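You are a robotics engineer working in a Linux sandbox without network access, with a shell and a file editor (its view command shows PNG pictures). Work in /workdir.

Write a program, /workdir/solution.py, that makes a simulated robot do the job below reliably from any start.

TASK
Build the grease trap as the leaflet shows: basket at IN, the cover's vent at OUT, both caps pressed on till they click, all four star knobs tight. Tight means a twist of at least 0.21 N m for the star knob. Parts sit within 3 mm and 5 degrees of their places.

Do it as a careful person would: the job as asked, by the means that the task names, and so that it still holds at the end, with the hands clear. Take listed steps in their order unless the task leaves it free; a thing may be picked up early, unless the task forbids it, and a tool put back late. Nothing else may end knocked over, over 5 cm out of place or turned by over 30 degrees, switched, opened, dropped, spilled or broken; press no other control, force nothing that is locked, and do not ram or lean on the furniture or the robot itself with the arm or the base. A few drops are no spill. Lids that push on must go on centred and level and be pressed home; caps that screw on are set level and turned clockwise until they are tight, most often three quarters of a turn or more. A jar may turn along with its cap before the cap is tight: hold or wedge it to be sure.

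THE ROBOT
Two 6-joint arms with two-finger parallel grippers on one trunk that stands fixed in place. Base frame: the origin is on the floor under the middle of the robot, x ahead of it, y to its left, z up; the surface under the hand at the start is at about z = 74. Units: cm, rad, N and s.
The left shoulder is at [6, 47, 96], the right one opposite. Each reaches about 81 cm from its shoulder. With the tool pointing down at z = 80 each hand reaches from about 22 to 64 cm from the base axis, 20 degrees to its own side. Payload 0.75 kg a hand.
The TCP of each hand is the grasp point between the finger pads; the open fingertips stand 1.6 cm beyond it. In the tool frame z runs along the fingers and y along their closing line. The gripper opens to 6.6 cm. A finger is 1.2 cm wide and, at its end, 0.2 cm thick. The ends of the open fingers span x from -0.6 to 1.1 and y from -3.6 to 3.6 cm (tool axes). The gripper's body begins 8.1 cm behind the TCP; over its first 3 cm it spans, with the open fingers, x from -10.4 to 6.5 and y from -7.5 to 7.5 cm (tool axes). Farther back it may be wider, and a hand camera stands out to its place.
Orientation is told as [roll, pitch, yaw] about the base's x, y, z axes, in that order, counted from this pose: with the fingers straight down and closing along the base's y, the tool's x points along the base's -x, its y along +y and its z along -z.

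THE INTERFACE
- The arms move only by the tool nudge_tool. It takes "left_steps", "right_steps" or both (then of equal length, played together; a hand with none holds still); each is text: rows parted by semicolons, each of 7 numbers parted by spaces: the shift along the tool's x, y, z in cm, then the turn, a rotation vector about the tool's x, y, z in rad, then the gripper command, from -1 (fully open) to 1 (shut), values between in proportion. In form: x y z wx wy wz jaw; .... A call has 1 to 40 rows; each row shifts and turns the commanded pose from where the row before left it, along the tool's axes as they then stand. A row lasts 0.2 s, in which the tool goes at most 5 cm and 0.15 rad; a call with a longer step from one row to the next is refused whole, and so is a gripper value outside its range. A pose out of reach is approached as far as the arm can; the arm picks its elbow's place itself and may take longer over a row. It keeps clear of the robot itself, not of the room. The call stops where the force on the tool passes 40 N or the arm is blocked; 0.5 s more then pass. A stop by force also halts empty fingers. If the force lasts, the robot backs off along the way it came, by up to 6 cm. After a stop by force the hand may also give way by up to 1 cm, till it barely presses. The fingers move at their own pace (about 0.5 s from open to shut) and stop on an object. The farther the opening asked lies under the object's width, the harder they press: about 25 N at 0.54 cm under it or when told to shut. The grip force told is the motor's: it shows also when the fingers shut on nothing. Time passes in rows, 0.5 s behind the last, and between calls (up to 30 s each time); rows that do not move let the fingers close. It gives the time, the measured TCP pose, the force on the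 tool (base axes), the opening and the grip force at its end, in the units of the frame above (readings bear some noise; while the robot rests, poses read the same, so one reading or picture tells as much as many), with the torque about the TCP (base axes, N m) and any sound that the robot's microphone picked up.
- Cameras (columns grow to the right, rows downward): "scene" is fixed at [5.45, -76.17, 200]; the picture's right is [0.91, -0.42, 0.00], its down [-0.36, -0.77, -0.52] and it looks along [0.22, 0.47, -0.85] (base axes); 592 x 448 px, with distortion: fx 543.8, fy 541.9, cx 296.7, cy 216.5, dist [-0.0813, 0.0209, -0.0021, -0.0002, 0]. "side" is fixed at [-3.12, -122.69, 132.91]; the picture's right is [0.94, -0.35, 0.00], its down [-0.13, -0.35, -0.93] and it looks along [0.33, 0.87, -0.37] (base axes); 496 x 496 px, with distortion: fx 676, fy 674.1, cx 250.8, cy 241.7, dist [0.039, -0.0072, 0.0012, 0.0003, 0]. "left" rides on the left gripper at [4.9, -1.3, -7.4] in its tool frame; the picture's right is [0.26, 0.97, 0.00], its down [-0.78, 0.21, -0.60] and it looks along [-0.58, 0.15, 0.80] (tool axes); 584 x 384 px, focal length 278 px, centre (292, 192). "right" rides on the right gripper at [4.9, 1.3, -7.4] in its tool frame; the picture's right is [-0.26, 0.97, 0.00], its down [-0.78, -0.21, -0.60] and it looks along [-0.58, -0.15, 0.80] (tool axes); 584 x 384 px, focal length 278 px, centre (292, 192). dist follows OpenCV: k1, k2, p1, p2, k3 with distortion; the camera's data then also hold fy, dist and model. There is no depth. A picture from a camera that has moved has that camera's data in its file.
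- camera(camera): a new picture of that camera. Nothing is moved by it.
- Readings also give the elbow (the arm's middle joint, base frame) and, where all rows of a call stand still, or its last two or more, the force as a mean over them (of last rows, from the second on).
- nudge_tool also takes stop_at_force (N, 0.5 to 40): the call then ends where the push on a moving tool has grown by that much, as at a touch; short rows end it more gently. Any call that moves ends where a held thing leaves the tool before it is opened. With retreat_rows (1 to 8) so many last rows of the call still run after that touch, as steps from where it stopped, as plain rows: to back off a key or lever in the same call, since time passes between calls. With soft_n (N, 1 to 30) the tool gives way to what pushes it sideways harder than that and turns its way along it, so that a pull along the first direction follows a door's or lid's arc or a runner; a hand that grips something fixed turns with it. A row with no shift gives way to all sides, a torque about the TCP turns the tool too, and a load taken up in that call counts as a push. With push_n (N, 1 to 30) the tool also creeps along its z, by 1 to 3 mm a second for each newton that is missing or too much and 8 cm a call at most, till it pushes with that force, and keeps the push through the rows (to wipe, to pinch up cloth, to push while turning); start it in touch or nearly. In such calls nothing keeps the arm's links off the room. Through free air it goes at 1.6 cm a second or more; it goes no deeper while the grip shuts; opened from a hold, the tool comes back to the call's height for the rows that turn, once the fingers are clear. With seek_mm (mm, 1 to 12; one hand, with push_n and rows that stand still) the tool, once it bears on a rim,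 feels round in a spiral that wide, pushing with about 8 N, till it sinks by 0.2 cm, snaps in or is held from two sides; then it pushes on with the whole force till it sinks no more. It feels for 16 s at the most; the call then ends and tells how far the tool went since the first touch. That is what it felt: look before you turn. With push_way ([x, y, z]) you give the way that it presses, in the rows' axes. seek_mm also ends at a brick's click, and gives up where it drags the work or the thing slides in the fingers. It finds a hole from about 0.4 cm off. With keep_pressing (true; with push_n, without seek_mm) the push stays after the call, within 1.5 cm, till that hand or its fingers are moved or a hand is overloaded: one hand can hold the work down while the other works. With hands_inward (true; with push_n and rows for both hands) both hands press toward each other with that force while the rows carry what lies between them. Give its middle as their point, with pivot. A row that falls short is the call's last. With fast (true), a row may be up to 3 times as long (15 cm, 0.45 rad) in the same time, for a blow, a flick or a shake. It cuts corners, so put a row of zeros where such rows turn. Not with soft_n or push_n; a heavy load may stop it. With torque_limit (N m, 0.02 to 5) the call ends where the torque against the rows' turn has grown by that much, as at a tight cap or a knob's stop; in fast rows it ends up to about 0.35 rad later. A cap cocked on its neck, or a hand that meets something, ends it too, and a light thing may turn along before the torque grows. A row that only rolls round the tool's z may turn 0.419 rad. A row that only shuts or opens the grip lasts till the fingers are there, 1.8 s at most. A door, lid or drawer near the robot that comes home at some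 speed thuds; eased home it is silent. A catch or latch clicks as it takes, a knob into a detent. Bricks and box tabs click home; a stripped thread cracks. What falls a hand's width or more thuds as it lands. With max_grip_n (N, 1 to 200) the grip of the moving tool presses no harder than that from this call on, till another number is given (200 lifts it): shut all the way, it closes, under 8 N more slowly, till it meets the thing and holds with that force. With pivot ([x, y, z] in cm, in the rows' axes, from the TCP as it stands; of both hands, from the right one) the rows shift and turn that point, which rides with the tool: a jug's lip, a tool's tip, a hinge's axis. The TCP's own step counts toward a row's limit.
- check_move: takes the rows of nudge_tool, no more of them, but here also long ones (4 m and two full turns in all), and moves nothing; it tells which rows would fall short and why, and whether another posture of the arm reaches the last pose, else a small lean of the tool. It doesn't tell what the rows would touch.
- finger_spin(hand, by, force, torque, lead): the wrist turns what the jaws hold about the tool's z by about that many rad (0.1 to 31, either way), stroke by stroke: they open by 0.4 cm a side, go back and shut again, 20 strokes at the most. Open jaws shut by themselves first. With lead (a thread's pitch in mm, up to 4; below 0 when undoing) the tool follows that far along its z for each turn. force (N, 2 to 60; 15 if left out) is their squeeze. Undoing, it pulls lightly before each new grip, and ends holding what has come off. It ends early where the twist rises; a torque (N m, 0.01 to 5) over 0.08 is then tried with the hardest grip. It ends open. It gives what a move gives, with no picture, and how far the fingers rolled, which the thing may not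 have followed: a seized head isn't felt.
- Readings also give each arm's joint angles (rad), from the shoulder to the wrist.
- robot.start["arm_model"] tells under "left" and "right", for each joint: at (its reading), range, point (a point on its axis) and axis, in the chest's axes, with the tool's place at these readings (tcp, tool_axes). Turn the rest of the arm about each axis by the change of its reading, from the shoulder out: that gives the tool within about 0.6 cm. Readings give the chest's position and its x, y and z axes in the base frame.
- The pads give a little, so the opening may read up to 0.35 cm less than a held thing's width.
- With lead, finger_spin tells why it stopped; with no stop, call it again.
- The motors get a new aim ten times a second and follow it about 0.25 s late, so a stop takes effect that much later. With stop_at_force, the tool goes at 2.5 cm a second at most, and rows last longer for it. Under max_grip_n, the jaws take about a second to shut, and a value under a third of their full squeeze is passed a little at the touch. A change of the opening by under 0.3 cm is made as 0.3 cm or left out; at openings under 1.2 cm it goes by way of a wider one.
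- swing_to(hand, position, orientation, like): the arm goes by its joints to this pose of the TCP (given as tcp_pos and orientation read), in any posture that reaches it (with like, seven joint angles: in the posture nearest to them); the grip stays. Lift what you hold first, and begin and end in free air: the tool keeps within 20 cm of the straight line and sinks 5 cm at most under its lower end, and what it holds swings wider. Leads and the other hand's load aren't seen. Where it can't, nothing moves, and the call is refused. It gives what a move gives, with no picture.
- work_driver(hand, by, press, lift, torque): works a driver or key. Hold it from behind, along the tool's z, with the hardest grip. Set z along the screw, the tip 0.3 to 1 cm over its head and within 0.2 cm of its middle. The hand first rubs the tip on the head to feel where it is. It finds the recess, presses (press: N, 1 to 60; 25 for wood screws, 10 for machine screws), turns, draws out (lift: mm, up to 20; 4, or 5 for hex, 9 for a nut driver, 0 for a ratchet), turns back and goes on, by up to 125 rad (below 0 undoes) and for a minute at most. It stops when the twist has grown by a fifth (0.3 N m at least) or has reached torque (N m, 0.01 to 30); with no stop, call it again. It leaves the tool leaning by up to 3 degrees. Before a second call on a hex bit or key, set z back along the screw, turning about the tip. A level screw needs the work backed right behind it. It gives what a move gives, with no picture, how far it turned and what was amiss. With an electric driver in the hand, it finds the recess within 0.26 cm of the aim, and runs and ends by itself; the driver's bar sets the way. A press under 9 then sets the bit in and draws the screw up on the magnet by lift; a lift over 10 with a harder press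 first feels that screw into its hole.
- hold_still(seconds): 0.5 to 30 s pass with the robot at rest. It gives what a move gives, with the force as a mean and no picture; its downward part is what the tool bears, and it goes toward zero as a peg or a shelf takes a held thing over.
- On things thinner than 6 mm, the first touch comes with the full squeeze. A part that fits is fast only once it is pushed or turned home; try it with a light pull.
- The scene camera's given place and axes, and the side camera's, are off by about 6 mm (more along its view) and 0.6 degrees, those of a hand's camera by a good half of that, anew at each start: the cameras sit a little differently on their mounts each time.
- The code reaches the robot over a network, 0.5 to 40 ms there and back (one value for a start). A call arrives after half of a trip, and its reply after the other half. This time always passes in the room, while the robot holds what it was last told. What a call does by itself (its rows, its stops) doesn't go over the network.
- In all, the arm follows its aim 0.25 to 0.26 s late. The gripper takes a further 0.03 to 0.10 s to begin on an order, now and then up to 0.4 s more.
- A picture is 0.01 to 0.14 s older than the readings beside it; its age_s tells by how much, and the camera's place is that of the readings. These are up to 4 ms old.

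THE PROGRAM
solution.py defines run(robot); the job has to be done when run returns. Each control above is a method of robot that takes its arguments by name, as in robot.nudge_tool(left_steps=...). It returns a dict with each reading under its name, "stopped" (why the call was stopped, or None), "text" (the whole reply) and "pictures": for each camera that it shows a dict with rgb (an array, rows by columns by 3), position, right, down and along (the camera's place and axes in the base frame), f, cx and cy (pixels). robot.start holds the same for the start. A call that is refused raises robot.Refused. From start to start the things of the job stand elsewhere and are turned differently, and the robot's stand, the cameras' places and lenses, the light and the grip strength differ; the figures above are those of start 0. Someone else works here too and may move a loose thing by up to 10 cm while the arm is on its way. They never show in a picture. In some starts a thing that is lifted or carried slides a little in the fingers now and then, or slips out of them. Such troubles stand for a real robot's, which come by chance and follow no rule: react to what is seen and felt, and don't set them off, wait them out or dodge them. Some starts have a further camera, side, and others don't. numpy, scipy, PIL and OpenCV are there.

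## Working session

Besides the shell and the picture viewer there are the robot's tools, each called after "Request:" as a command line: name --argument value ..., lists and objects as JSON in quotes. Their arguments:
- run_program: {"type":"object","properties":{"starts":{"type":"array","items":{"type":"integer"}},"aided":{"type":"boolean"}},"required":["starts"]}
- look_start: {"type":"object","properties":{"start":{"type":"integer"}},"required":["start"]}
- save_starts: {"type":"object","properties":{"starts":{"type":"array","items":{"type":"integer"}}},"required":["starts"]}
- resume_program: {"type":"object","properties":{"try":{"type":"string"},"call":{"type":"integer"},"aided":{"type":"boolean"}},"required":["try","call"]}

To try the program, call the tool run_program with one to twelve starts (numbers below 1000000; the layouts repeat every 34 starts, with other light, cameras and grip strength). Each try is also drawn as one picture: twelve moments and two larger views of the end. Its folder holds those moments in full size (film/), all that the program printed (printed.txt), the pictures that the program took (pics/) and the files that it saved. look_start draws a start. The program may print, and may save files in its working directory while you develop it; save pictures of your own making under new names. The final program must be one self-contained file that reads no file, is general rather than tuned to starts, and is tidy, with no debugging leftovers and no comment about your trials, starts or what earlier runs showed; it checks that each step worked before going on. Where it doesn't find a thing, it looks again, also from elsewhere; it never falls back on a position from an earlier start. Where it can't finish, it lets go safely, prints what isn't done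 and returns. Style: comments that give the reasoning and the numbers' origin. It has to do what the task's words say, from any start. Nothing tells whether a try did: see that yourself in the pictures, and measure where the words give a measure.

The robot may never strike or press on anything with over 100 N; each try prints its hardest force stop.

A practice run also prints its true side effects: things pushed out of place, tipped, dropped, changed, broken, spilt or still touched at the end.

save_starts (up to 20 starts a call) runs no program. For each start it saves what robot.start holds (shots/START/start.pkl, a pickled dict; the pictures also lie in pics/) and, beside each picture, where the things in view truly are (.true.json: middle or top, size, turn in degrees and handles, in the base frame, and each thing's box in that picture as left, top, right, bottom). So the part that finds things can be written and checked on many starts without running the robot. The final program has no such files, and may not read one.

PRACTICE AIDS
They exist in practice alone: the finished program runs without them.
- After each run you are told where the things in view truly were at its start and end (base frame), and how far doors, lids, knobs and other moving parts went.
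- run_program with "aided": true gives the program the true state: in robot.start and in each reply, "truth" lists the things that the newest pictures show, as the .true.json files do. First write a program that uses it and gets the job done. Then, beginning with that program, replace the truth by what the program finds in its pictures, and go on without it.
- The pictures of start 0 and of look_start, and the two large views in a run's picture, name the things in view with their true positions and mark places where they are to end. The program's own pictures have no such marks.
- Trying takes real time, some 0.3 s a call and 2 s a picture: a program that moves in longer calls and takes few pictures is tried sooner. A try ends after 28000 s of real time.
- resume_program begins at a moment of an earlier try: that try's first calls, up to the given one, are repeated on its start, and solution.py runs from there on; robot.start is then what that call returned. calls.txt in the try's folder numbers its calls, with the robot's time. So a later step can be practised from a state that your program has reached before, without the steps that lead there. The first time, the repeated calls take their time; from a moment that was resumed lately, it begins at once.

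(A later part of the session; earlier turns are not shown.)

```bash
cd /workdir && cat dev/m6_calib.py dev/m7_find.py
```

```text
from m5_arm import *
# ======================================================================================
# Calibration: what the motors' readings are off by, from how things at rest look out of several postures.
# ======================================================================================


def loosened(info, floor):
    """Information that is nowhere surer than the covariance `floor` allows."""
    return info @ np.linalg.inv(np.eye(6) + floor @ info)


class Calibration:
    """Least squares over both arms' joint offsets and camera mounts and the poses of some landmarks."""

    def __init__(self, arms):
        self.arms, self.marks, self.sightings = arms, [], []
        self.mounts = []
        for arm in arms:
            # The camera sees its own fingers, and so where it truly sits on the hand.
            view = View(arm.robot.start["pictures"][arm.name], arm.told_mount)
            found = fit(finger_tips(arm.opening), np.eye(4), spread(0.35, 0.35, 0.35, 0.35), [view])
            arm.mount = inv(found.pose) @ arm.told_mount
            self.mounts.append((arm.mount, np.linalg.inv(found.cov + spread(0.03, 0.03, 0.1, 0.1))))
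        self.solve()

    def add_mark(self, shape, pose, cov):
        self.marks.append(SimpleNamespace(shape=shape, pose=pose, first=pose, sure=np.linalg.inv(cov)))
        self.solve()
        return self.marks[-1]

    def slopes(self, view, mark):
        """The camera's pose, and how each unknown moves the landmark as this camera places it."""
        arm, at = view.arm, mark.pose[:3, 3]
        tool, points, axes = chain(arm.side, angles(arm.side, view.read) + arm.offsets)
        camera, R = tool @ arm.mount, tool[:3, :3]
        J = np.zeros((6, 24 + 6 * len(self.marks)))
        k, m = 12 * self.arms.index(arm), 24 + 6 * [other is mark for other in self.marks].index(True)
        J[:, k:k + 6] = np.c_[np.cross(axes, at - points), axes].T
        J[:3, k + 6:k + 9] = R
        J[:, k + 9:k + 12] = np.c_[np.cross(R.T, at - camera[:3, 3]), R.T].T
        J[:, m:m + 6] = -np.eye(6)
        return camera, J

    def solve(self):
        for _ in range(4):
            priors = []
            for arm, (mount, sure) in zip(self.arms, self.mounts):
                priors += [(np.diag(1 / (np.array([2, 2, 2, 3, 3, 3]) * DEG) ** 2), -arm.offsets),
                           (sure, step_to(arm.mount, mount))]
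            priors += [(mark.sure, step_to(mark.pose, mark.first)) for mark in self.marks]
            A, b = block_diag(*(sure for sure, _ in priors)), np.concatenate([sure @ off for sure, off in priors])
            for seen in self.sightings:
                camera, J = self.slopes(seen, seen.mark)
                off, sure = step_to(camera @ seen.pose, seen.mark.pose), in_axes(seen.sure, camera)
                sure = sure / (1 + seen.doubt / 20)         # a wrong fit soon counts for little
                seen.doubt = off @ in_axes(seen.sure, camera) @ off
                A, b = A + J.T @ sure @ J, b + J.T @ sure @ off
            self.cov = np.linalg.inv(A)
            steps = iter((self.cov @ b).reshape(-1, 6))
            for arm in self.arms:
                arm.offsets, arm.mount = arm.offsets + next(steps), moved(arm.mount, next(steps))
            for mark in self.marks:
                mark.pose = moved(mark.pose, next(steps))

    def look_for(self, mark, view, others=()):
        """Fit a landmark within what is still unknown."""
        view.arm.pose_view(view)
        J = self.slopes(view, mark)[1]
        cov = J @ self.cov @ J.T + spread(0.15, 0.15, 0.3, 0.3)
        return fit(mark.shape, mark.pose, cov, [view], others, starts=200 if cov[0, 0] + cov[1, 1] > 2 else 48)

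    def add(self, mark, view, found):
        back = inv(view.pose)
        # The arm's model itself is good to about half a millimetre and a tenth of a degree.
        sure = in_axes(loosened(found.info, spread(0.05, 0.05, 0.1, 0.1)), back)
        self.sightings.append(SimpleNamespace(mark=mark, arm=view.arm, read=view.read, pose=back @ found.pose,
                                              sure=sure, doubt=0.0))
        self.solve()
from m6_calib import *
# ======================================================================================
# Finding: a part's colour tells where it is, its outline how it lies, its edges the exact pose.
# ======================================================================================


def rest_poses(shape, turns):
    """The ways in which a shape with this many like sides can lie on the plane z = 0."""
    grid = shape.middle + shape.half * np.random.default_rng(0).uniform(-1, 1, (20000, 3))
    weight = grid[shape.depth(grid) > 0].mean(0)
    planes = ConvexHull(shape.corners).equations
    heights = -(planes[:, :3] @ weight + planes[:, 3])
    downs, poses = [], []
    for k in np.argsort(heights):
        down = planes[k, :3]
        # It stays on a face if its centre of weight is over that face, or all but.
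        if ((planes[:, :3] @ (weight + heights[k] * down) + planes[:, 3]).max() < 0.02
                and all(down @ rot(Z * n * 2 * np.pi / turns) @ d < 0.97 for d in downs for n in range(turns))):
            downs.append(down)
            axis = unit(np.cross(down, -Z)) if abs(down[2]) < 0.9999 else X
            poses.append(frame(rot(axis * np.arccos(np.clip(-down[2], -1, 1))), -planes[k, 3] * Z))
    return poses


class Kind:
    """What a sort of thing looks like. It is the same after 1 / turns of a turn about its z."""

    def __init__(self, name, colour, turns, tumbles=True, painted=None):
        self.name, self.colour, self.turns, self.shape = name, colour, turns, SHAPES[name]
        self.rests = rest_poses(self.shape, turns) if tumbles else [np.eye(4)]
        self.bodies = [solid.corners for solid in self.shape.solids]
        self.painted = painted or self.bodies
        points = self.shape.points
        self.balls = np.pad(points[np.unique(np.floor(points / 1.2), axis=0, return_index=True)[1]], ((0, 0), (0, 1)))


def rack_slot(k):
    return shift(RACK_SLOTS[k], 7.5, 0.8)


RACK_STAND = shift(-8.0, -9.0, 2.0)
PLATES = ("weir plate", "weir plate", "scum plate", "scum plate")       # as they come in the rack
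SHAPES["full rack"] = Shape(SHAPES["rack"].solids + [Solid(*(apply(rack_slot(k), end) for end in solid.ends))
                                                     for k, name in enumerate(PLATES)
                                                     for solid in SHAPES[name].solids], 0.7)
KINDS = {kind.name: kind for kind in (
    Kind("tank", "blue", 1, False, [solid.corners for solid in (box(-13, 13, -8, 8, 0, RIM),
                                                                 box(-13, 13, -9.9, 9.9, RIM - 0.4, RIM))]),
    Kind("cover", "blue", 1, False),
    Kind("full rack", "yellow", 1, False, [solid.corners for solid in SHAPES["full rack"].solids[-6:]]),
    Kind("rack", "plywood", 1, False), Kind("board", "plywood", 2, False),
    Kind("basket", "orange", 2), Kind("weir plate", "pale", 2), Kind("scum plate", "yellow", 2),
    Kind("inlet pipe", "grey", 2), Kind("outlet tee", "dark", 1), Kind("star knob", "dark", 6),
    Kind("rodding cap", "red", 12), Kind("vent cap", "green", 12))}


def in_work_area(points):
    """The hands reach no farther; the leaflet and the box of cloths with their like colours lie beyond."""
    return (points[..., 0] > 20) & (points[..., 0] < 77) & (np.abs(points[..., 1]) < 72)


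def colours(view):
    """Masks by colour ratios, which neither shade nor exposure changes. The limits lie midway between the
    kit's colours; the greys are told from the table's wood as this picture shows it."""
    r, g, b = np.log(cv2.GaussianBlur(view.rgb, (0, 0), 0.8) + 10).transpose(2, 0, 1)
    red, blue, warm, value = r - g, b - g, r - b, view.rgb.mean(2)
    masks = {"blue": binary_fill_holes(warm < -0.2),            # tank and cover bear white labels
             "green": (red < -0.2) & (blue < -0.2), "red": (red > 0.5) & (blue > -0.35 * red),
             "orange": (red > 0.33) & (blue < -0.3 * red) & (blue > -1.9 * red),
             "yellow": (red > 0) & (blue < -0.5) & (blue < -2.3 * red)}
    spots = view.on_plane(np.indices(value.shape)[::-1].transpose(1, 2, 0), TABLE)
    wood = view.free & in_work_area(spots) & (warm > 0.15) & (warm < 0.65) & (red > 0) & (value > 60)
    tone, light = (np.percentile(warm[wood], 40), np.percentile(value[wood], 60)) if wood.any() else (0.25, 180)
    wood &= (warm > 0.62 * tone) & (value > 0.6 * light)
    wood = cv2.morphologyEx(wood.astype(np.uint8), cv2.MORPH_OPEN, np.ones((5, 5), np.uint8))
    table = np.zeros_like(wood)                 # the floor beyond it is grey as well
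    if wood.any():
        cv2.fillConvexPoly(table, cv2.convexHull(cv2.findNonZero(wood)), 1)
        masks["plywood"] = (wood > 0) & (cv2.blur(blue, (5, 5)) < np.percentile(blue[wood > 0], 75) - 0.07)
    masks["table"] = table > 0
    plain = masks["table"] & (warm > -0.2) & (red > -0.2) & (red < 0.3)
    masks["grey"] = plain & ((warm < 0.45 * tone) | (warm < 0.9 * tone) & (value < 0.58 * light))
    masks["dark"], masks["pale"] = masks["grey"] & (value < 0.8 * light), masks["grey"] & (value > 0.6 * light)
    return masks


class Outlines:
    """Where a picture has a kind's colour, and where it would if the thing were there."""

    def __init__(self, view, kind, others):
        self.view, self.kind = view, kind
        if view.colours is None:
            view.colours = colours(view)
        solids = [apply(T, solid.corners) for shape, T in others for solid in shape.solids
                  if np.ptp(solid.corners, axis=0)[:2].min() < 27]         # things lie on the boards, not behind
        self.known = view.free & (cv2.dilate(view.silhouette(solids), np.ones((5, 5), np.uint8)) == 0)
        if kind.colour in ("dark", "grey", "pale"):
            self.known &= view.colours["table"]
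        self.mask = self.known & view.colours.get(kind.colour, False)

    def match(self, T):
        """The share of the outline at T that can be seen, and how well this and the colour cover each other."""
        outline = self.view.silhouette([apply(T, corners) for corners in self.kind.painted])
        rim = 2 * int(0.2 * np.sqrt(outline.sum())) + 1
        around = cv2.dilate(outline, np.ones((rim, rim), np.uint8)) > 0
        seen = self.known & (outline > 0)
        return seen.sum() / max(outline.sum(), 1), (seen & self.mask).sum() / max((seen | around & self.mask).sum(), 1)

    def guesses(self, near=None):
        """For each patch of colour, the poses at rest whose outlines match it best."""
        view, kind = self.view, self.kind
        corners = np.vstack(kind.painted)
        middle, radius = (corners.min(0) + corners.max(0)) / 2, norm(np.ptp(corners, axis=0)) / 2
        floor = TABLE + (0.0 if kind.name in ("tank", "full rack", "rack", "board") else 0.4)
        rests = [(n, turn(Z * yaw) @ rest) for n, rest in enumerate(kind.rests)
                 for yaw in np.arange(0, 2 * np.pi / (kind.turns if abs(rest[2, 2]) > 0.99 else 1) - 0.01, np.pi / 12)]
        joined = cv2.dilate(self.mask.astype(np.uint8), np.ones((31, 31) if kind.colour == "plywood" else (3, 3)))
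        count, labels, stats, centres = cv2.connectedComponentsWithStats(joined)
        for k in 1 + np.argsort(-stats[1:, cv2.CC_STAT_AREA]):
            spot = view.on_plane(centres[k], floor + apply(kind.rests[0], middle)[2])
            size = radius * view.f[0] / ((spot - view.pose[:3, 3]) @ view.pose[:3, 2])
            blob = self.mask & (labels == k)
            if (not in_work_area(spot) or not 0.25 * size ** 2 < blob.sum() < 9 * size ** 2 or size < 5
                    or near is not None and norm(spot[:2] - near[:2]) > radius + 2):
                continue
            # Patch and outlines are drawn at a scale that makes the thing 40 pixels across.
            scale = 20 / size
            warp = np.c_[scale * np.eye(2), 48 - scale * centres[k]]
            patch, known = (cv2.warpAffine(cv2.GaussianBlur(a.astype(np.float32), (0, 0), 0.4 / scale), warp, (97, 97))
                            for a in (blob, self.known))
            scored = []
            for n, rest in rests:
                height = floor + apply(rest, middle)[2]
                at = view.on_plane(centres[k], height) - rest[:3, :3] @ middle
                outline = np.zeros((61, 61), np.uint8)
                for body in kind.painted:
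                    pixels = (view.project(body @ rest[:3, :3].T + at) - centres[k]) * scale + 30
                    cv2.fillConvexPoly(outline, cv2.convexHull(np.rint(16 * pixels).astype(np.int32)), 1, shift=4)
                both, seen = (cv2.matchTemplate(a, outline.astype(np.float32), cv2.TM_CCORR) for a in (patch, known))
                overlaps = both / (seen + patch.sum() - both + 0.1 * (outline.sum() - seen))
                for _ in range(4 if blob.sum() > 1.15 * outline.sum() / scale ** 2 else 1):     # two things as one patch
                    _, overlap, _, best = cv2.minMaxLoc(overlaps)
                    cv2.circle(overlaps, best, 4, 0, -1)
                    at = view.on_plane(centres[k] + (np.array(best) - 18) / scale, height) - rest[:3, :3] @ middle
                    scored.append((overlap, n, frame(rest[:3, :3], at)))
            scored.sort(key=lambda entry: -entry[0])
            room = [10] if len(kind.rests) == 1 else [2] * len(kind.rests)
            for overlap, n, T in scored:
                if room[n] and overlap > max(0.3, 0.78 * scored[0][0]):
                    room[n] -= 1
                    yield T


def find(kind, views, others, near=None, hint=None):
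    """The best fit of a thing of this kind, none of the others, that the first view shows; or None.
    `near` limits the search to that place, and `hint` is a pose to try besides those at rest."""
    view, best = views[0], None
    outlines = Outlines(view, kind, others)
    cov = spread(0.3 + 0.05 * kind.shape.radius, 0.4, 7 if len(kind.rests) > 1 else 1, 7)
    if view.arm is None:
        cov = cov + spread(0.8, 0.5, 0.7, 0)
    elif not view.arm.calibrated:
        cov = cov + spread(2, 2, 4, 0)
    for T in [*([] if hint is None else [hint]), *outlines.guesses(near)]:
        found = fit(kind.shape, T, cov, views, others, keep=2)
        if found and found.count > 25:
            seen, overlap = outlines.match(found.pose)
            # A small round part looks much the same from all sides; it is more likely to stand than to lie.
            found.merit = found.share * overlap ** 0.5 * min(seen / 0.6, 1) * (1 if tilt_of(found.pose) < 0.5 else 0.87)
            if found.share > 0.35 and seen > 0.35 and overlap > 0.35 and (best is None or found.merit > best.merit):
                best = found
    return best
```

```bash
cd /workdir && cat dev/m8_world.py dev/m9_plan.py
```

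```text
from m7_find import *
# ======================================================================================
# The world: where everything is, how to look at it, and how to get there without touching anything.
# ======================================================================================
PARKED = np.array([-0.9, -0.35, 2.0, 0, 1.3, 0])        # beside the table, out of the other arm's way
ABOUT_FACE = turn(np.pi * Z)
FARTHEST = 80.0                                         # the leaflet and the box of cloths stand beyond this x


class Setback(Exception):
    """A step went wrong in a way that another try may mend."""


class Thing:
    def __init__(self, name, pose):
        self.name, self.kind, self.shape, self.pose = name, KINDS[name], SHAPES[name], pose
        self.seat = None                        # its pose in the tank's frame, once it is built in

    @property
    def middle(self):
        return apply(self.pose, self.shape.middle)


class World:
    def __init__(self, robot):
        self.robot = robot
        self.arms = self.left, self.right = Arm(robot, "left"), Arm(robot, "right")
        self.calibration = Calibration(self.arms)
        self.things, self.tank, self.scene = [], None, None
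        self.floor = TABLE + 18                 # till all has been seen, stay well above the tank's height

    def other(self, arm):
        return self.right if arm is self.left else self.left

    def named(self, *names):
        return [thing for thing in self.things if thing.name in names]

    def others(self, *without):
        """Shapes and poses of the things, but for these."""
        for arm in self.arms:
            if arm.held:
                arm.held.pose = arm.tool @ arm.hold
        return [(thing.shape, thing.pose) for thing in self.things if thing not in without]

    def set_tank(self, pose):
        self.tank.pose = pose
        for thing in self.things:
            if thing.seat is not None:
                thing.pose = pose @ thing.seat

    # ---- keeping clear ----

    def gaps(self, balls, things, floor=None):
        """How far each ball stays from the table and from these things, told up to 3 cm."""
        points, radii = balls[..., :3].reshape(-1, 3), balls[..., 3].ravel()
        gaps = np.minimum(points[:, 2] - radii - (self.floor if floor is None else floor), 3.0)
        for shape, T in things:
            local = apply(inv(T), points)
            near = np.flatnonzero((np.abs(local - shape.middle) - shape.half).max(1) - radii < gaps)
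            gaps[near] = np.minimum(gaps[near], -shape.depth(local[near]) - radii[near])
        return gaps.reshape(balls.shape[:-1])

    def room(self, arm, path):
        """The least gap at each posture. The other arm is given 2 cm more than the things."""
        balls, partner = arm.balls(path), self.other(arm)
        gaps = self.gaps(balls, self.others(arm.held)).min(1)
        return np.minimum(gaps, between(balls, partner.balls([partner.q])[0]) - 2)

    def route(self, arm, goal):
        """A free way by the joints to this posture, rising as little as it has to at either end; or None."""
        def raised(q, height):
            T = shift(height * Z) @ chain(arm.side, q)[0]
            inward = unit((arm.shoulder - T[:3, 3]) * [1, 1, 0])
            poses = np.array([shift(cm * inward) @ T for cm in range(25)])
            return arm.joints(poses[np.argmax(arm.margin(poses) > 0)]) if height else q

        start, best = arm.q, (-1.0, None)
        for up, down in sorted(product((0, 4, 8, 13, 19), repeat=2), key=sum):
            corners = [start, raised(start, up), raised(goal, down), goal]
            path = np.vstack([start, *(np.linspace(a, b, int(np.abs((b - a) * [55, 55, 45, 20, 20, 8]).max() / 1.5) + 2)[1:]
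                                       for a, b in zip(corners, corners[1:]))])
            balls = arm.balls(path)
            way = np.r_[0, np.cumsum(np.linalg.norm(np.diff(balls[..., :3], axis=0), axis=2).max(1))]
            gaps = self.room(arm, path)
            # The arm cuts corners by about 1 cm, so ask for 2.2; the ends may be tighter, and open up from there.
            needs = np.minimum(2.2, np.minimum(min(gaps[0], 0.7 * gaps[0]) + 0.08 * way,
                                               min(gaps[-1], 0.7 * gaps[-1]) + 0.08 * (way[-1] - way)))
            out = balls[..., 0].max(1)
            spare = min((gaps - needs).min(), max(FARTHEST, out[0] + 1, out[-1] + 1) - out.max())
            if spare > -0.05:
                return path[1:]
            if spare > best[0] and gaps[1:-1].min() > min(0.2, gaps[0], gaps[-1]):
                best = spare, path[1:]
        return best[1]

    def go(self, arm, goal):
        """Take the arm to a posture or a pose of its tool."""
        goal = arm.joints(goal) if goal.ndim == 2 else goal
        path = self.route(arm, goal)
        if path is None and np.abs(self.other(arm).q - PARKED).max() > 0.2 and not self.other(arm).held:
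            self.go(self.other(arm), PARKED)
            path = self.route(arm, goal)
        if path is None:
            raise Setback(f"no free way for the {arm.name} arm")
        if not arm.follow(path, pace=3.0 if arm.held else 4.0):
            raise Setback(f"the {arm.name} arm was stopped: {arm.reply['stopped']}")

    # ---- looking ----

    def picture(self, arm):
        view, partner = arm.picture(), self.other(arm)
        balls = partner.balls([partner.q])[0]
        view.blank_balls(balls[balls[:, 3] > 0] + [0, 0, 0, 0.15])
        return view

    def look(self, arm, spot, distance, cost, target=None, keep_off=None):
        """Go to the free viewpoint with the least cost(ways of looking, postures), and take a picture."""
        poses = arm.viewpoints(spot, distance)
        eyes, postures = (poses @ arm.mount)[:, :3, 3], arm.joints(poses)
        costs = cost(unit(spot - eyes), postures) + 0.25 * (np.abs(postures - arm.q) * [1, 1, 1, 1, 1, 0.4]).max(1)
        costs += np.maximum(np.abs(postures[:, 3]) - 1.2, 0)            # a forearm that is rolled far sticks out
        for shape, T in self.others(target, self.other(arm).held):
            costs += 2 * (shape.entry(apply(inv(T), spot), apply(inv(T), eyes)) < 1)
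        arm.jaw = OPEN
        for k in np.argsort(costs)[:150]:
            if (self.room(arm, postures[[k]])[0] > 2.0 and arm.balls(postures[[k]])[..., 0].max() < FARTHEST - 4
                    and (keep_off is None or between(arm.balls(postures[[k]]), keep_off)[0] > 4.5)):
                self.go(arm, postures[k])
                return self.picture(arm)
        raise Setback(f"the {arm.name} hand has no place to look from")

    def look_down(self, arm, spot, distance, target=None, unlike=None):
        """Look from above, or from 30 degrees aside of an earlier view, which tells the distance."""
        def cost(ways, _):
            lean = np.arccos(-ways[:, 2])
            if unlike is None:
                return lean
            return 0.6 * lean + 2 * np.maximum(0.55 - np.arccos(np.clip(ways @ unit(spot - unlike.pose[:3, 3]), -1, 1)), 0)
        return self.look(arm, spot, distance, cost, target)

    def sweep(self, arms, around):
        """Pictures of the table by these arms, beginning with the parts of it that lie nearest to a point."""
        spots = [(arm, np.array([x, -arm.side * y, TABLE + 1])) for arm in arms
                 for x in (38, 60) for y in (3, 26, 50)]
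        for arm, spot in sorted(spots, key=lambda entry: norm(entry[1] - around)):
            self.make_way(arm, spot)
            yield self.look_down(arm, spot, 40)

    def make_way(self, arm, spot):
        """Park the other arm if it is about this spot."""
        partner = self.other(arm)
        if not partner.held and norm((partner.tool[:3, 3] - spot)[:2]) < 42:
            self.go(partner, PARKED)

    # ---- the first look round ----

    def calibrate(self):
        """Find the tank, and let both arms look at it out of six postures that differ as much as they can."""
        for arm in self.arms:
            arm.follow(np.linspace(arm.q, PARKED, 12)[1:], pace=4.5)
        shape, middle = SHAPES["tank"], np.array([48, 0, TABLE + 7])
        self.scene = View(self.robot.camera(camera="scene")["pictures"]["scene"])
        for view in concat([self.scene], self.sweep(self.arms, middle)):
            found = find(KINDS["tank"], [view], [])
            if found and found.share > 0.4:
                break
        else:
            raise Setback("the tank is nowhere to be seen")
        mark = None
        for arm in self.arms:
            used, seen = [], 0

            def cost(ways, postures):
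                apart = [np.linalg.norm((postures - q) * [2, 2, 2, 1, 1.5, 0.7], axis=1) for q in used]
                return np.arccos(-ways[:, 2]) - (np.min(apart, 0) if used else 0) + (np.abs(postures[:, 5]) > 2.2)

            self.go(self.other(arm), PARKED)
            while seen < 6:
                if len(used) > 14:
                    raise Setback(f"the {arm.name} camera does not make out the tank")
                if mark is None:
                    mark, votes = self.calibration.add_mark(shape, level(found.pose), spread(2.5, 0.15, 0.1, 4)), 0
                view = self.look(arm, apply(mark.pose, 7 * Z), 37, cost)
                used.append(arm.q)
                found = self.calibration.look_for(mark, view)
                if found and found.share > 0.33:
                    # Only the ribs and the cradle tell IN from OUT, so all pictures vote on that.
                    same, other = (fit(shape, found.pose @ way, spread(0.3, 0.3, 0.5, 0.5), [view])
                                   for way in (np.eye(4), ABOUT_FACE))
                    votes += same.score - other.score
                    if other.score > same.score:
                        same = other
                        same.pose = other.pose @ ABOUT_FACE
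                    self.calibration.add(mark, view, same)
                    seen += 1
                elif found := find(KINDS["tank"], [view], []):      # it has been moved
                    mark = None
            arm.calibrated = True
        self.tank = Thing("tank", mark.pose if votes > 0 else mark.pose @ ABOUT_FACE)
        self.things = [self.tank]

    def survey(self, arm, names):
        """Look over this arm's side of the table till one thing has been found for each name."""
        views, names = [], list(names)
        for view in self.sweep([arm], np.array([45, -40 * arm.side, TABLE])):
            views.append(view)
            if len(views) < 4:
                continue
            for name in list(names):
                others, large = self.others(), SHAPES[name].radius > 15
                fits = [find(KINDS[name], [v], others) for v in views + [self.scene] * int(large)]
                for found in sorted(filter(None, fits), key=lambda f: -f.merit):
                    cov = spread(1.3, 0.4, 1, 2) if large else spread(0.5, 0.5, 6, 5)
                    found = fit(SHAPES[name], found.pose, cov, views, others)
                    if found and found.share > 0.38:
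                        self.add(name, found.pose, views)
                        names.remove(name)
                        break
            if not names:
                break
        return names

    def add(self, name, pose, views):
        if name != "full rack":
            self.things.append(Thing(name, level(pose) if name == "board" else pose))
            return
        rack = level(pose)
        new = [Thing("inlet pipe", rack @ RACK_STAND), *(Thing(n, rack @ rack_slot(k)) for k, n in enumerate(PLATES))]
        self.things += [Thing("rack", rack), *new]


def between(balls, fixed):
    """For each set of balls, its least gap to the fixed ones. The fingers' many small balls are thinned out."""
    balls, fixed = (b[..., (b.reshape(-1, *b.shape[-2:])[0, :, 3] > 1) | (np.arange(b.shape[-2]) % 5 == 0), :]
                    for b in (balls, fixed))
    apart = np.linalg.norm(balls[..., None, :3] - fixed[:, :3], axis=-1) - balls[..., None, 3] - fixed[:, 3]
    return apart.min((-1, -2))


def level(T):
    """The nearest pose that stands on the table."""
    return flat(T[0, 3], T[1, 3], TABLE, yaw_of(T))
from m8_world import *
# ======================================================================================
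# Planning: which grasp serves both where a part lies and where it has to go, and where the tank should stand.
# ======================================================================================
BACK = 4.5                                      # the hand comes in and leaves along its fingers, from this far


def pinches(points, closings, along, width, most, beyond=(0.0,), cost=0.0):
    """Grasps that close on a point along one of these axes. The fingers point `along`, leaned by up to `most`
    degrees round the closing axis, and the point lies so many cm beyond the TCP. The first of each is best."""
    grasps = []
    for point, closing, lean, depth, s in product(points, closings, np.arange(-most, most + 1, 7.5), beyond, BOTH):
        z = rot(closing * lean * DEG) @ along
        grasps.append((frame(np.c_[np.cross(s * closing, z), s * closing, z], point - depth * z), width,
                       cost + 0.06 * norm(np.subtract(point, points[0])) + 0.6 * abs(depth - beyond[0])))
    return grasps


def round_z(count, start=0.0):
    return [rot(Z * (start + k * np.pi / count)) @ X for k in range(count)]


class Grasps:
    """Tool poses in a part's frame, with the width that the fingers meet and what speaks against each."""

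    def __init__(self, name, grasps, spare=1.5):
        poses, widths, costs = (np.array(column) for column in zip(*grasps))
        openings = np.minimum(widths + spare, OPEN)
        balls = np.array([placed(hand_balls(opening), pose) for opening, pose in zip(openings, poses)])
        gaps = -SHAPES[name].depth(balls[..., :3].reshape(-1, 3)).reshape(len(poses), -1) - balls[..., 3]
        free = gaps.min(1) > 0.2                # the open hand has to fit round the part itself
        self.poses, self.widths, self.costs, self.openings, self.balls = (
            a[free] for a in (poses, widths, costs, openings, balls))


TOP_EDGE = pinches([(0, y, 11.3) for y in (0, -2, 2, -4, 4)], [X], -Z, 0.4, 45, [0.2])
GRASPS = {
    "tank": Grasps("tank", [grasp for x, y in product(BOTH, BOTH)
                            for grasp in pinches([(x * NOTCH, y * 4.9, 11.6)], [X], -Z, 0.3, 30, [0.2])], 1.8),
    "basket": Grasps("basket", pinches([(0, y, 11.25) for y in (0, -2, 2)], [X], -Z, 1.2, 45, [0.3])
                     + pinches([(x, y, 5.2) for x in (-1.9, 1.9) for y in (-5.37, 5.37)], [Y], -Z, 0.25, 52.5,
                               [0.5], 1.0)),
    "weir plate": Grasps("weir plate", TOP_EDGE, 1.4),
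    "scum plate": Grasps("scum plate", TOP_EDGE, 1.4),
    "inlet pipe": Grasps("inlet pipe", pinches([(0, y, 5.5) for y in (0, -1, 1)], [X], -Z, 1.1, 45, [0.7, 1.0])
                         + pinches([(x, 0, 2.6) for x in (-1.8, 1.8)], [Y], -Z, 3.2, 180, [0.3, 0.9], 0.6)),
    "outlet tee": Grasps("outlet tee",
                         pinches([(RISER, 0, z) for z in (2.6, 3.6, 1.0)], [Y], -Z, 3.2, 180, [0.2, 0.8])
                         + pinches([(0, y, 5.5) for y in (0, -1.6, 1.6)], [X], -Z, 1.1, 90, [0.7])
                         + pinches([(RISER, 0, z) for z in (-1.0, -3.0)], round_z(8), -Z, 3.2, 180, [0.5], 0.3)),
    "rodding cap": Grasps("rodding cap", pinches([(0, 0, 1.55)], round_z(6), -Z, 3.66, 45, [0.9, 1.15])),
    "vent cap": Grasps("vent cap", pinches([(0, 0, 0.95)], round_z(6), -Z, 2.84, 45, [0.9, 1.1, 1.3])),
    "star knob": Grasps("star knob", pinches([(0, 0, 1.1)], round_z(3, np.pi / 6), -Z, 2.75, 45, [0.8, 1.0, 1.2])),
    "cover": Grasps("cover", pinches([(0.1, 0, 3.5)], [Y], -Z, 1.36, 45, [0.0])
                    + pinches([(VENT, 0, 1.4)], round_z(6), -Z, 2.04, 37.5, [1.15], 9.0)),
}


class Planner(World):
    def grasp_costs(self, arm, thing, poses, rise, chosen=None):
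        """For a thing at each of these poses, the cost of each grasp as far as the arm's reach decides:
        it has to come in along the fingers and to rise this far. Infinite where it cannot."""
        grasps = GRASPS[thing.name]
        tools = poses[:, None] @ grasps.poses[slice(None) if chosen is None else chosen]
        lean = np.arccos(np.clip(-tools[..., 2, 2], -1, 1))
        costs = np.full(lean.shape, np.inf)
        steep = lean < 58 * DEG
        tools = tools[steep]
        margin = np.min([arm.margin(T) for T in (tools, tools @ shift(-BACK * Z), shift(rise * Z) @ tools)], 0)
        costs[steep] = np.where(margin > 0.02, 0.9 * lean[steep] ** 2 + 2.5 * np.maximum(0.3 - margin, 0)
                                + 0.04 * np.abs(arm.joints(tools)[:, 5]), np.inf)
        return costs

    def crowding(self, thing, pose, chosen, others):
        """What it costs that the open hand comes near to other things in these grasps; infinite if it meets one."""
        grasps = GRASPS[thing.name]
        balls = placed(grasps.balls[chosen].reshape(-1, 4), pose).reshape(len(chosen), -1, 4)
        back = np.pad(-(pose @ grasps.poses[chosen])[:, None, :3, 2], ((0, 0), (0, 0), (0, 1)))
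        gaps = self.gaps(np.concatenate([balls + cm * back for cm in (0, 1.5, BACK)], 1), others)
        return np.where(gaps.min(1) > 0.08, 12 * (np.maximum(1 - gaps, 0) ** 2).mean(1), np.inf)

    def usable(self, arm, thing, poses, rise, chosen=None):
        """The whole cost of each grasp for the thing at each of these poses."""
        costs, others = self.grasp_costs(arm, thing, poses, rise, chosen), self.others(thing)
        index = np.arange(costs.shape[1]) if chosen is None else np.asarray(chosen)
        for pose, row in zip(poses, costs):
            reached = np.flatnonzero(np.isfinite(row))
            if len(reached):
                row[reached] += self.crowding(thing, pose, index[reached], others)
        return costs

    def rise_for(self, thing):
        """How far a thing has to be lifted to come free."""
        heights = np.arange(1.5, 15, 1.0)
        gaps = self.gaps(placed(thing.kind.balls, np.array([shift(h * Z) @ thing.pose for h in heights])),
                         self.others(thing)).min(1)
        return heights[np.argmax(gaps > min(0.9, gaps.max() - 0.01))]

    def plan(self, thing, goals, rise, arms):
        """The next move toward one of the goals: (arm, grasp, pose to put it at, whether that is a goal).
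        Where no grasp serves at both ends, the part is first set down so that it can be taken anew."""
        own = GRASPS[thing.name].costs
        takes = {arm: self.usable(arm, thing, thing.pose[None], self.rise_for(thing))[0] + own for arm in self.arms}
        puts = {arm: self.usable(arm, thing, goals, rise) for arm in arms}
        best = (np.inf,)
        for arm in arms:
            costs = takes[arm] + 1.5 * puts[arm]
            goal, grasp = np.unravel_index(np.argmin(costs), costs.shape)
            best = min(best, (costs[goal, grasp], arm, grasp, goals[goal], True), key=lambda plan: plan[0])
        if best[0] > 2.6:
            best = min(best, self.plan_stop(thing, takes, {arm: 1.5 * puts[arm].min(0) + own for arm in arms}),
                       key=lambda plan: plan[0])
        if best[0] > 8:
            raise Setback(f"no grasp reaches the {thing.name} and its place")
        return best[1:]

    def resting_places(self, thing):
        """Poses in which a thing would lie steadily, wholly on the table, on one board or on the cover."""
        kind, others = thing.kind, self.others(thing)
        rests = [rest for rest in kind.rests if abs(tilt_of(rest) - 58 * DEG) < 0.04 or abs(rest[2, 1]) > 0.9
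                 ] if thing.name == "outlet tee" else [np.eye(4)]
        turned = np.array([turn(Z * yaw) @ rest for rest in rests
                           for yaw in np.arange(0, 2 * np.pi / kind.turns - 0.01, np.pi / 6)])
        pitch = 3.0 if kind.shape.radius > 3 else 2.0
        poses = []
        for support in [None, *self.named("rack", "board"), *(c for c in self.named("cover") if c.seat is not None)]:
            if support:
                top = support.shape.solids[0].corners.max(0)
                cells = np.mgrid[-top[0]:top[0]:pitch, -top[1]:top[1]:pitch, top[2]:top[2] + 1]
                spots = apply(support.pose, cells.reshape(3, -1).T)
            else:
                spots = np.mgrid[25:62:pitch, -24:24:pitch, TABLE:TABLE + 1].reshape(3, -1).T
            for spot in spots:
                at = shift(spot) @ turned
                points = placed(kind.balls, at)[..., :3]
                feet = np.where(points[..., 2:] < spot[2] + 0.4, points, spot)
                inside = ((top[:2] - np.abs(apply(inv(support.pose), feet)[..., :2])).min(-1) if support
                          else self.on_table(feet))
                poses += list(at[inside.min(1) > 1.0])
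        poses = np.array(poses)
        balls = placed(kind.balls, poses)       # its underside is raised, so that the support does not count
        balls[..., 2] = np.maximum(balls[..., 2], balls[..., 2].min(1, keepdims=True) + 1.5)
        return poses[self.gaps(balls, others).min(1) > 1.3]

    def on_table(self, points):
        """How far points lie inside the part of the table that is known for sure: between the boards."""
        corners = np.vstack([apply(board.pose, board.shape.solids[0].corners) for board in self.named("rack", "board")])
        sides = ConvexHull(corners[:, :2]).equations
        return -(points[..., :2] @ sides[:, :2].T + sides[:, 2]).max(-1)

    def plan_stop(self, thing, takes, puts):
        """The best place to set a thing down between a grasp that takes it and one that builds it in."""
        places, best = self.resting_places(thing), (np.inf,)
        for first, second in product(takes, puts):
            pairs = [(arm, costs, np.argsort(costs)[:min(60, np.isfinite(costs).sum())])
                     for arm, costs in ((first, takes[first]), (second, puts[second]))]
            if not len(places) or not all(len(chosen) for _, _, chosen in pairs):
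                continue
            hopes = sum((self.grasp_costs(arm, thing, places, 3.0, chosen) + costs[chosen]).min(1)
                        for arm, costs, chosen in pairs) + 0.01 * np.linalg.norm(places[:, :3, 3] - thing.middle, axis=1)
            for k in np.argsort(hopes)[:40]:
                if hopes[k] + 1.0 < best[0]:
                    down, up = (self.usable(arm, thing, places[[k]], 3.0, chosen)[0] + costs[chosen]
                                for arm, costs, chosen in pairs)
                    best = min(best, (down.min() + up.min() + 1.0, first, pairs[0][2][np.argmin(down)], places[k], False),
                               key=lambda plan: plan[0])
        return best
```

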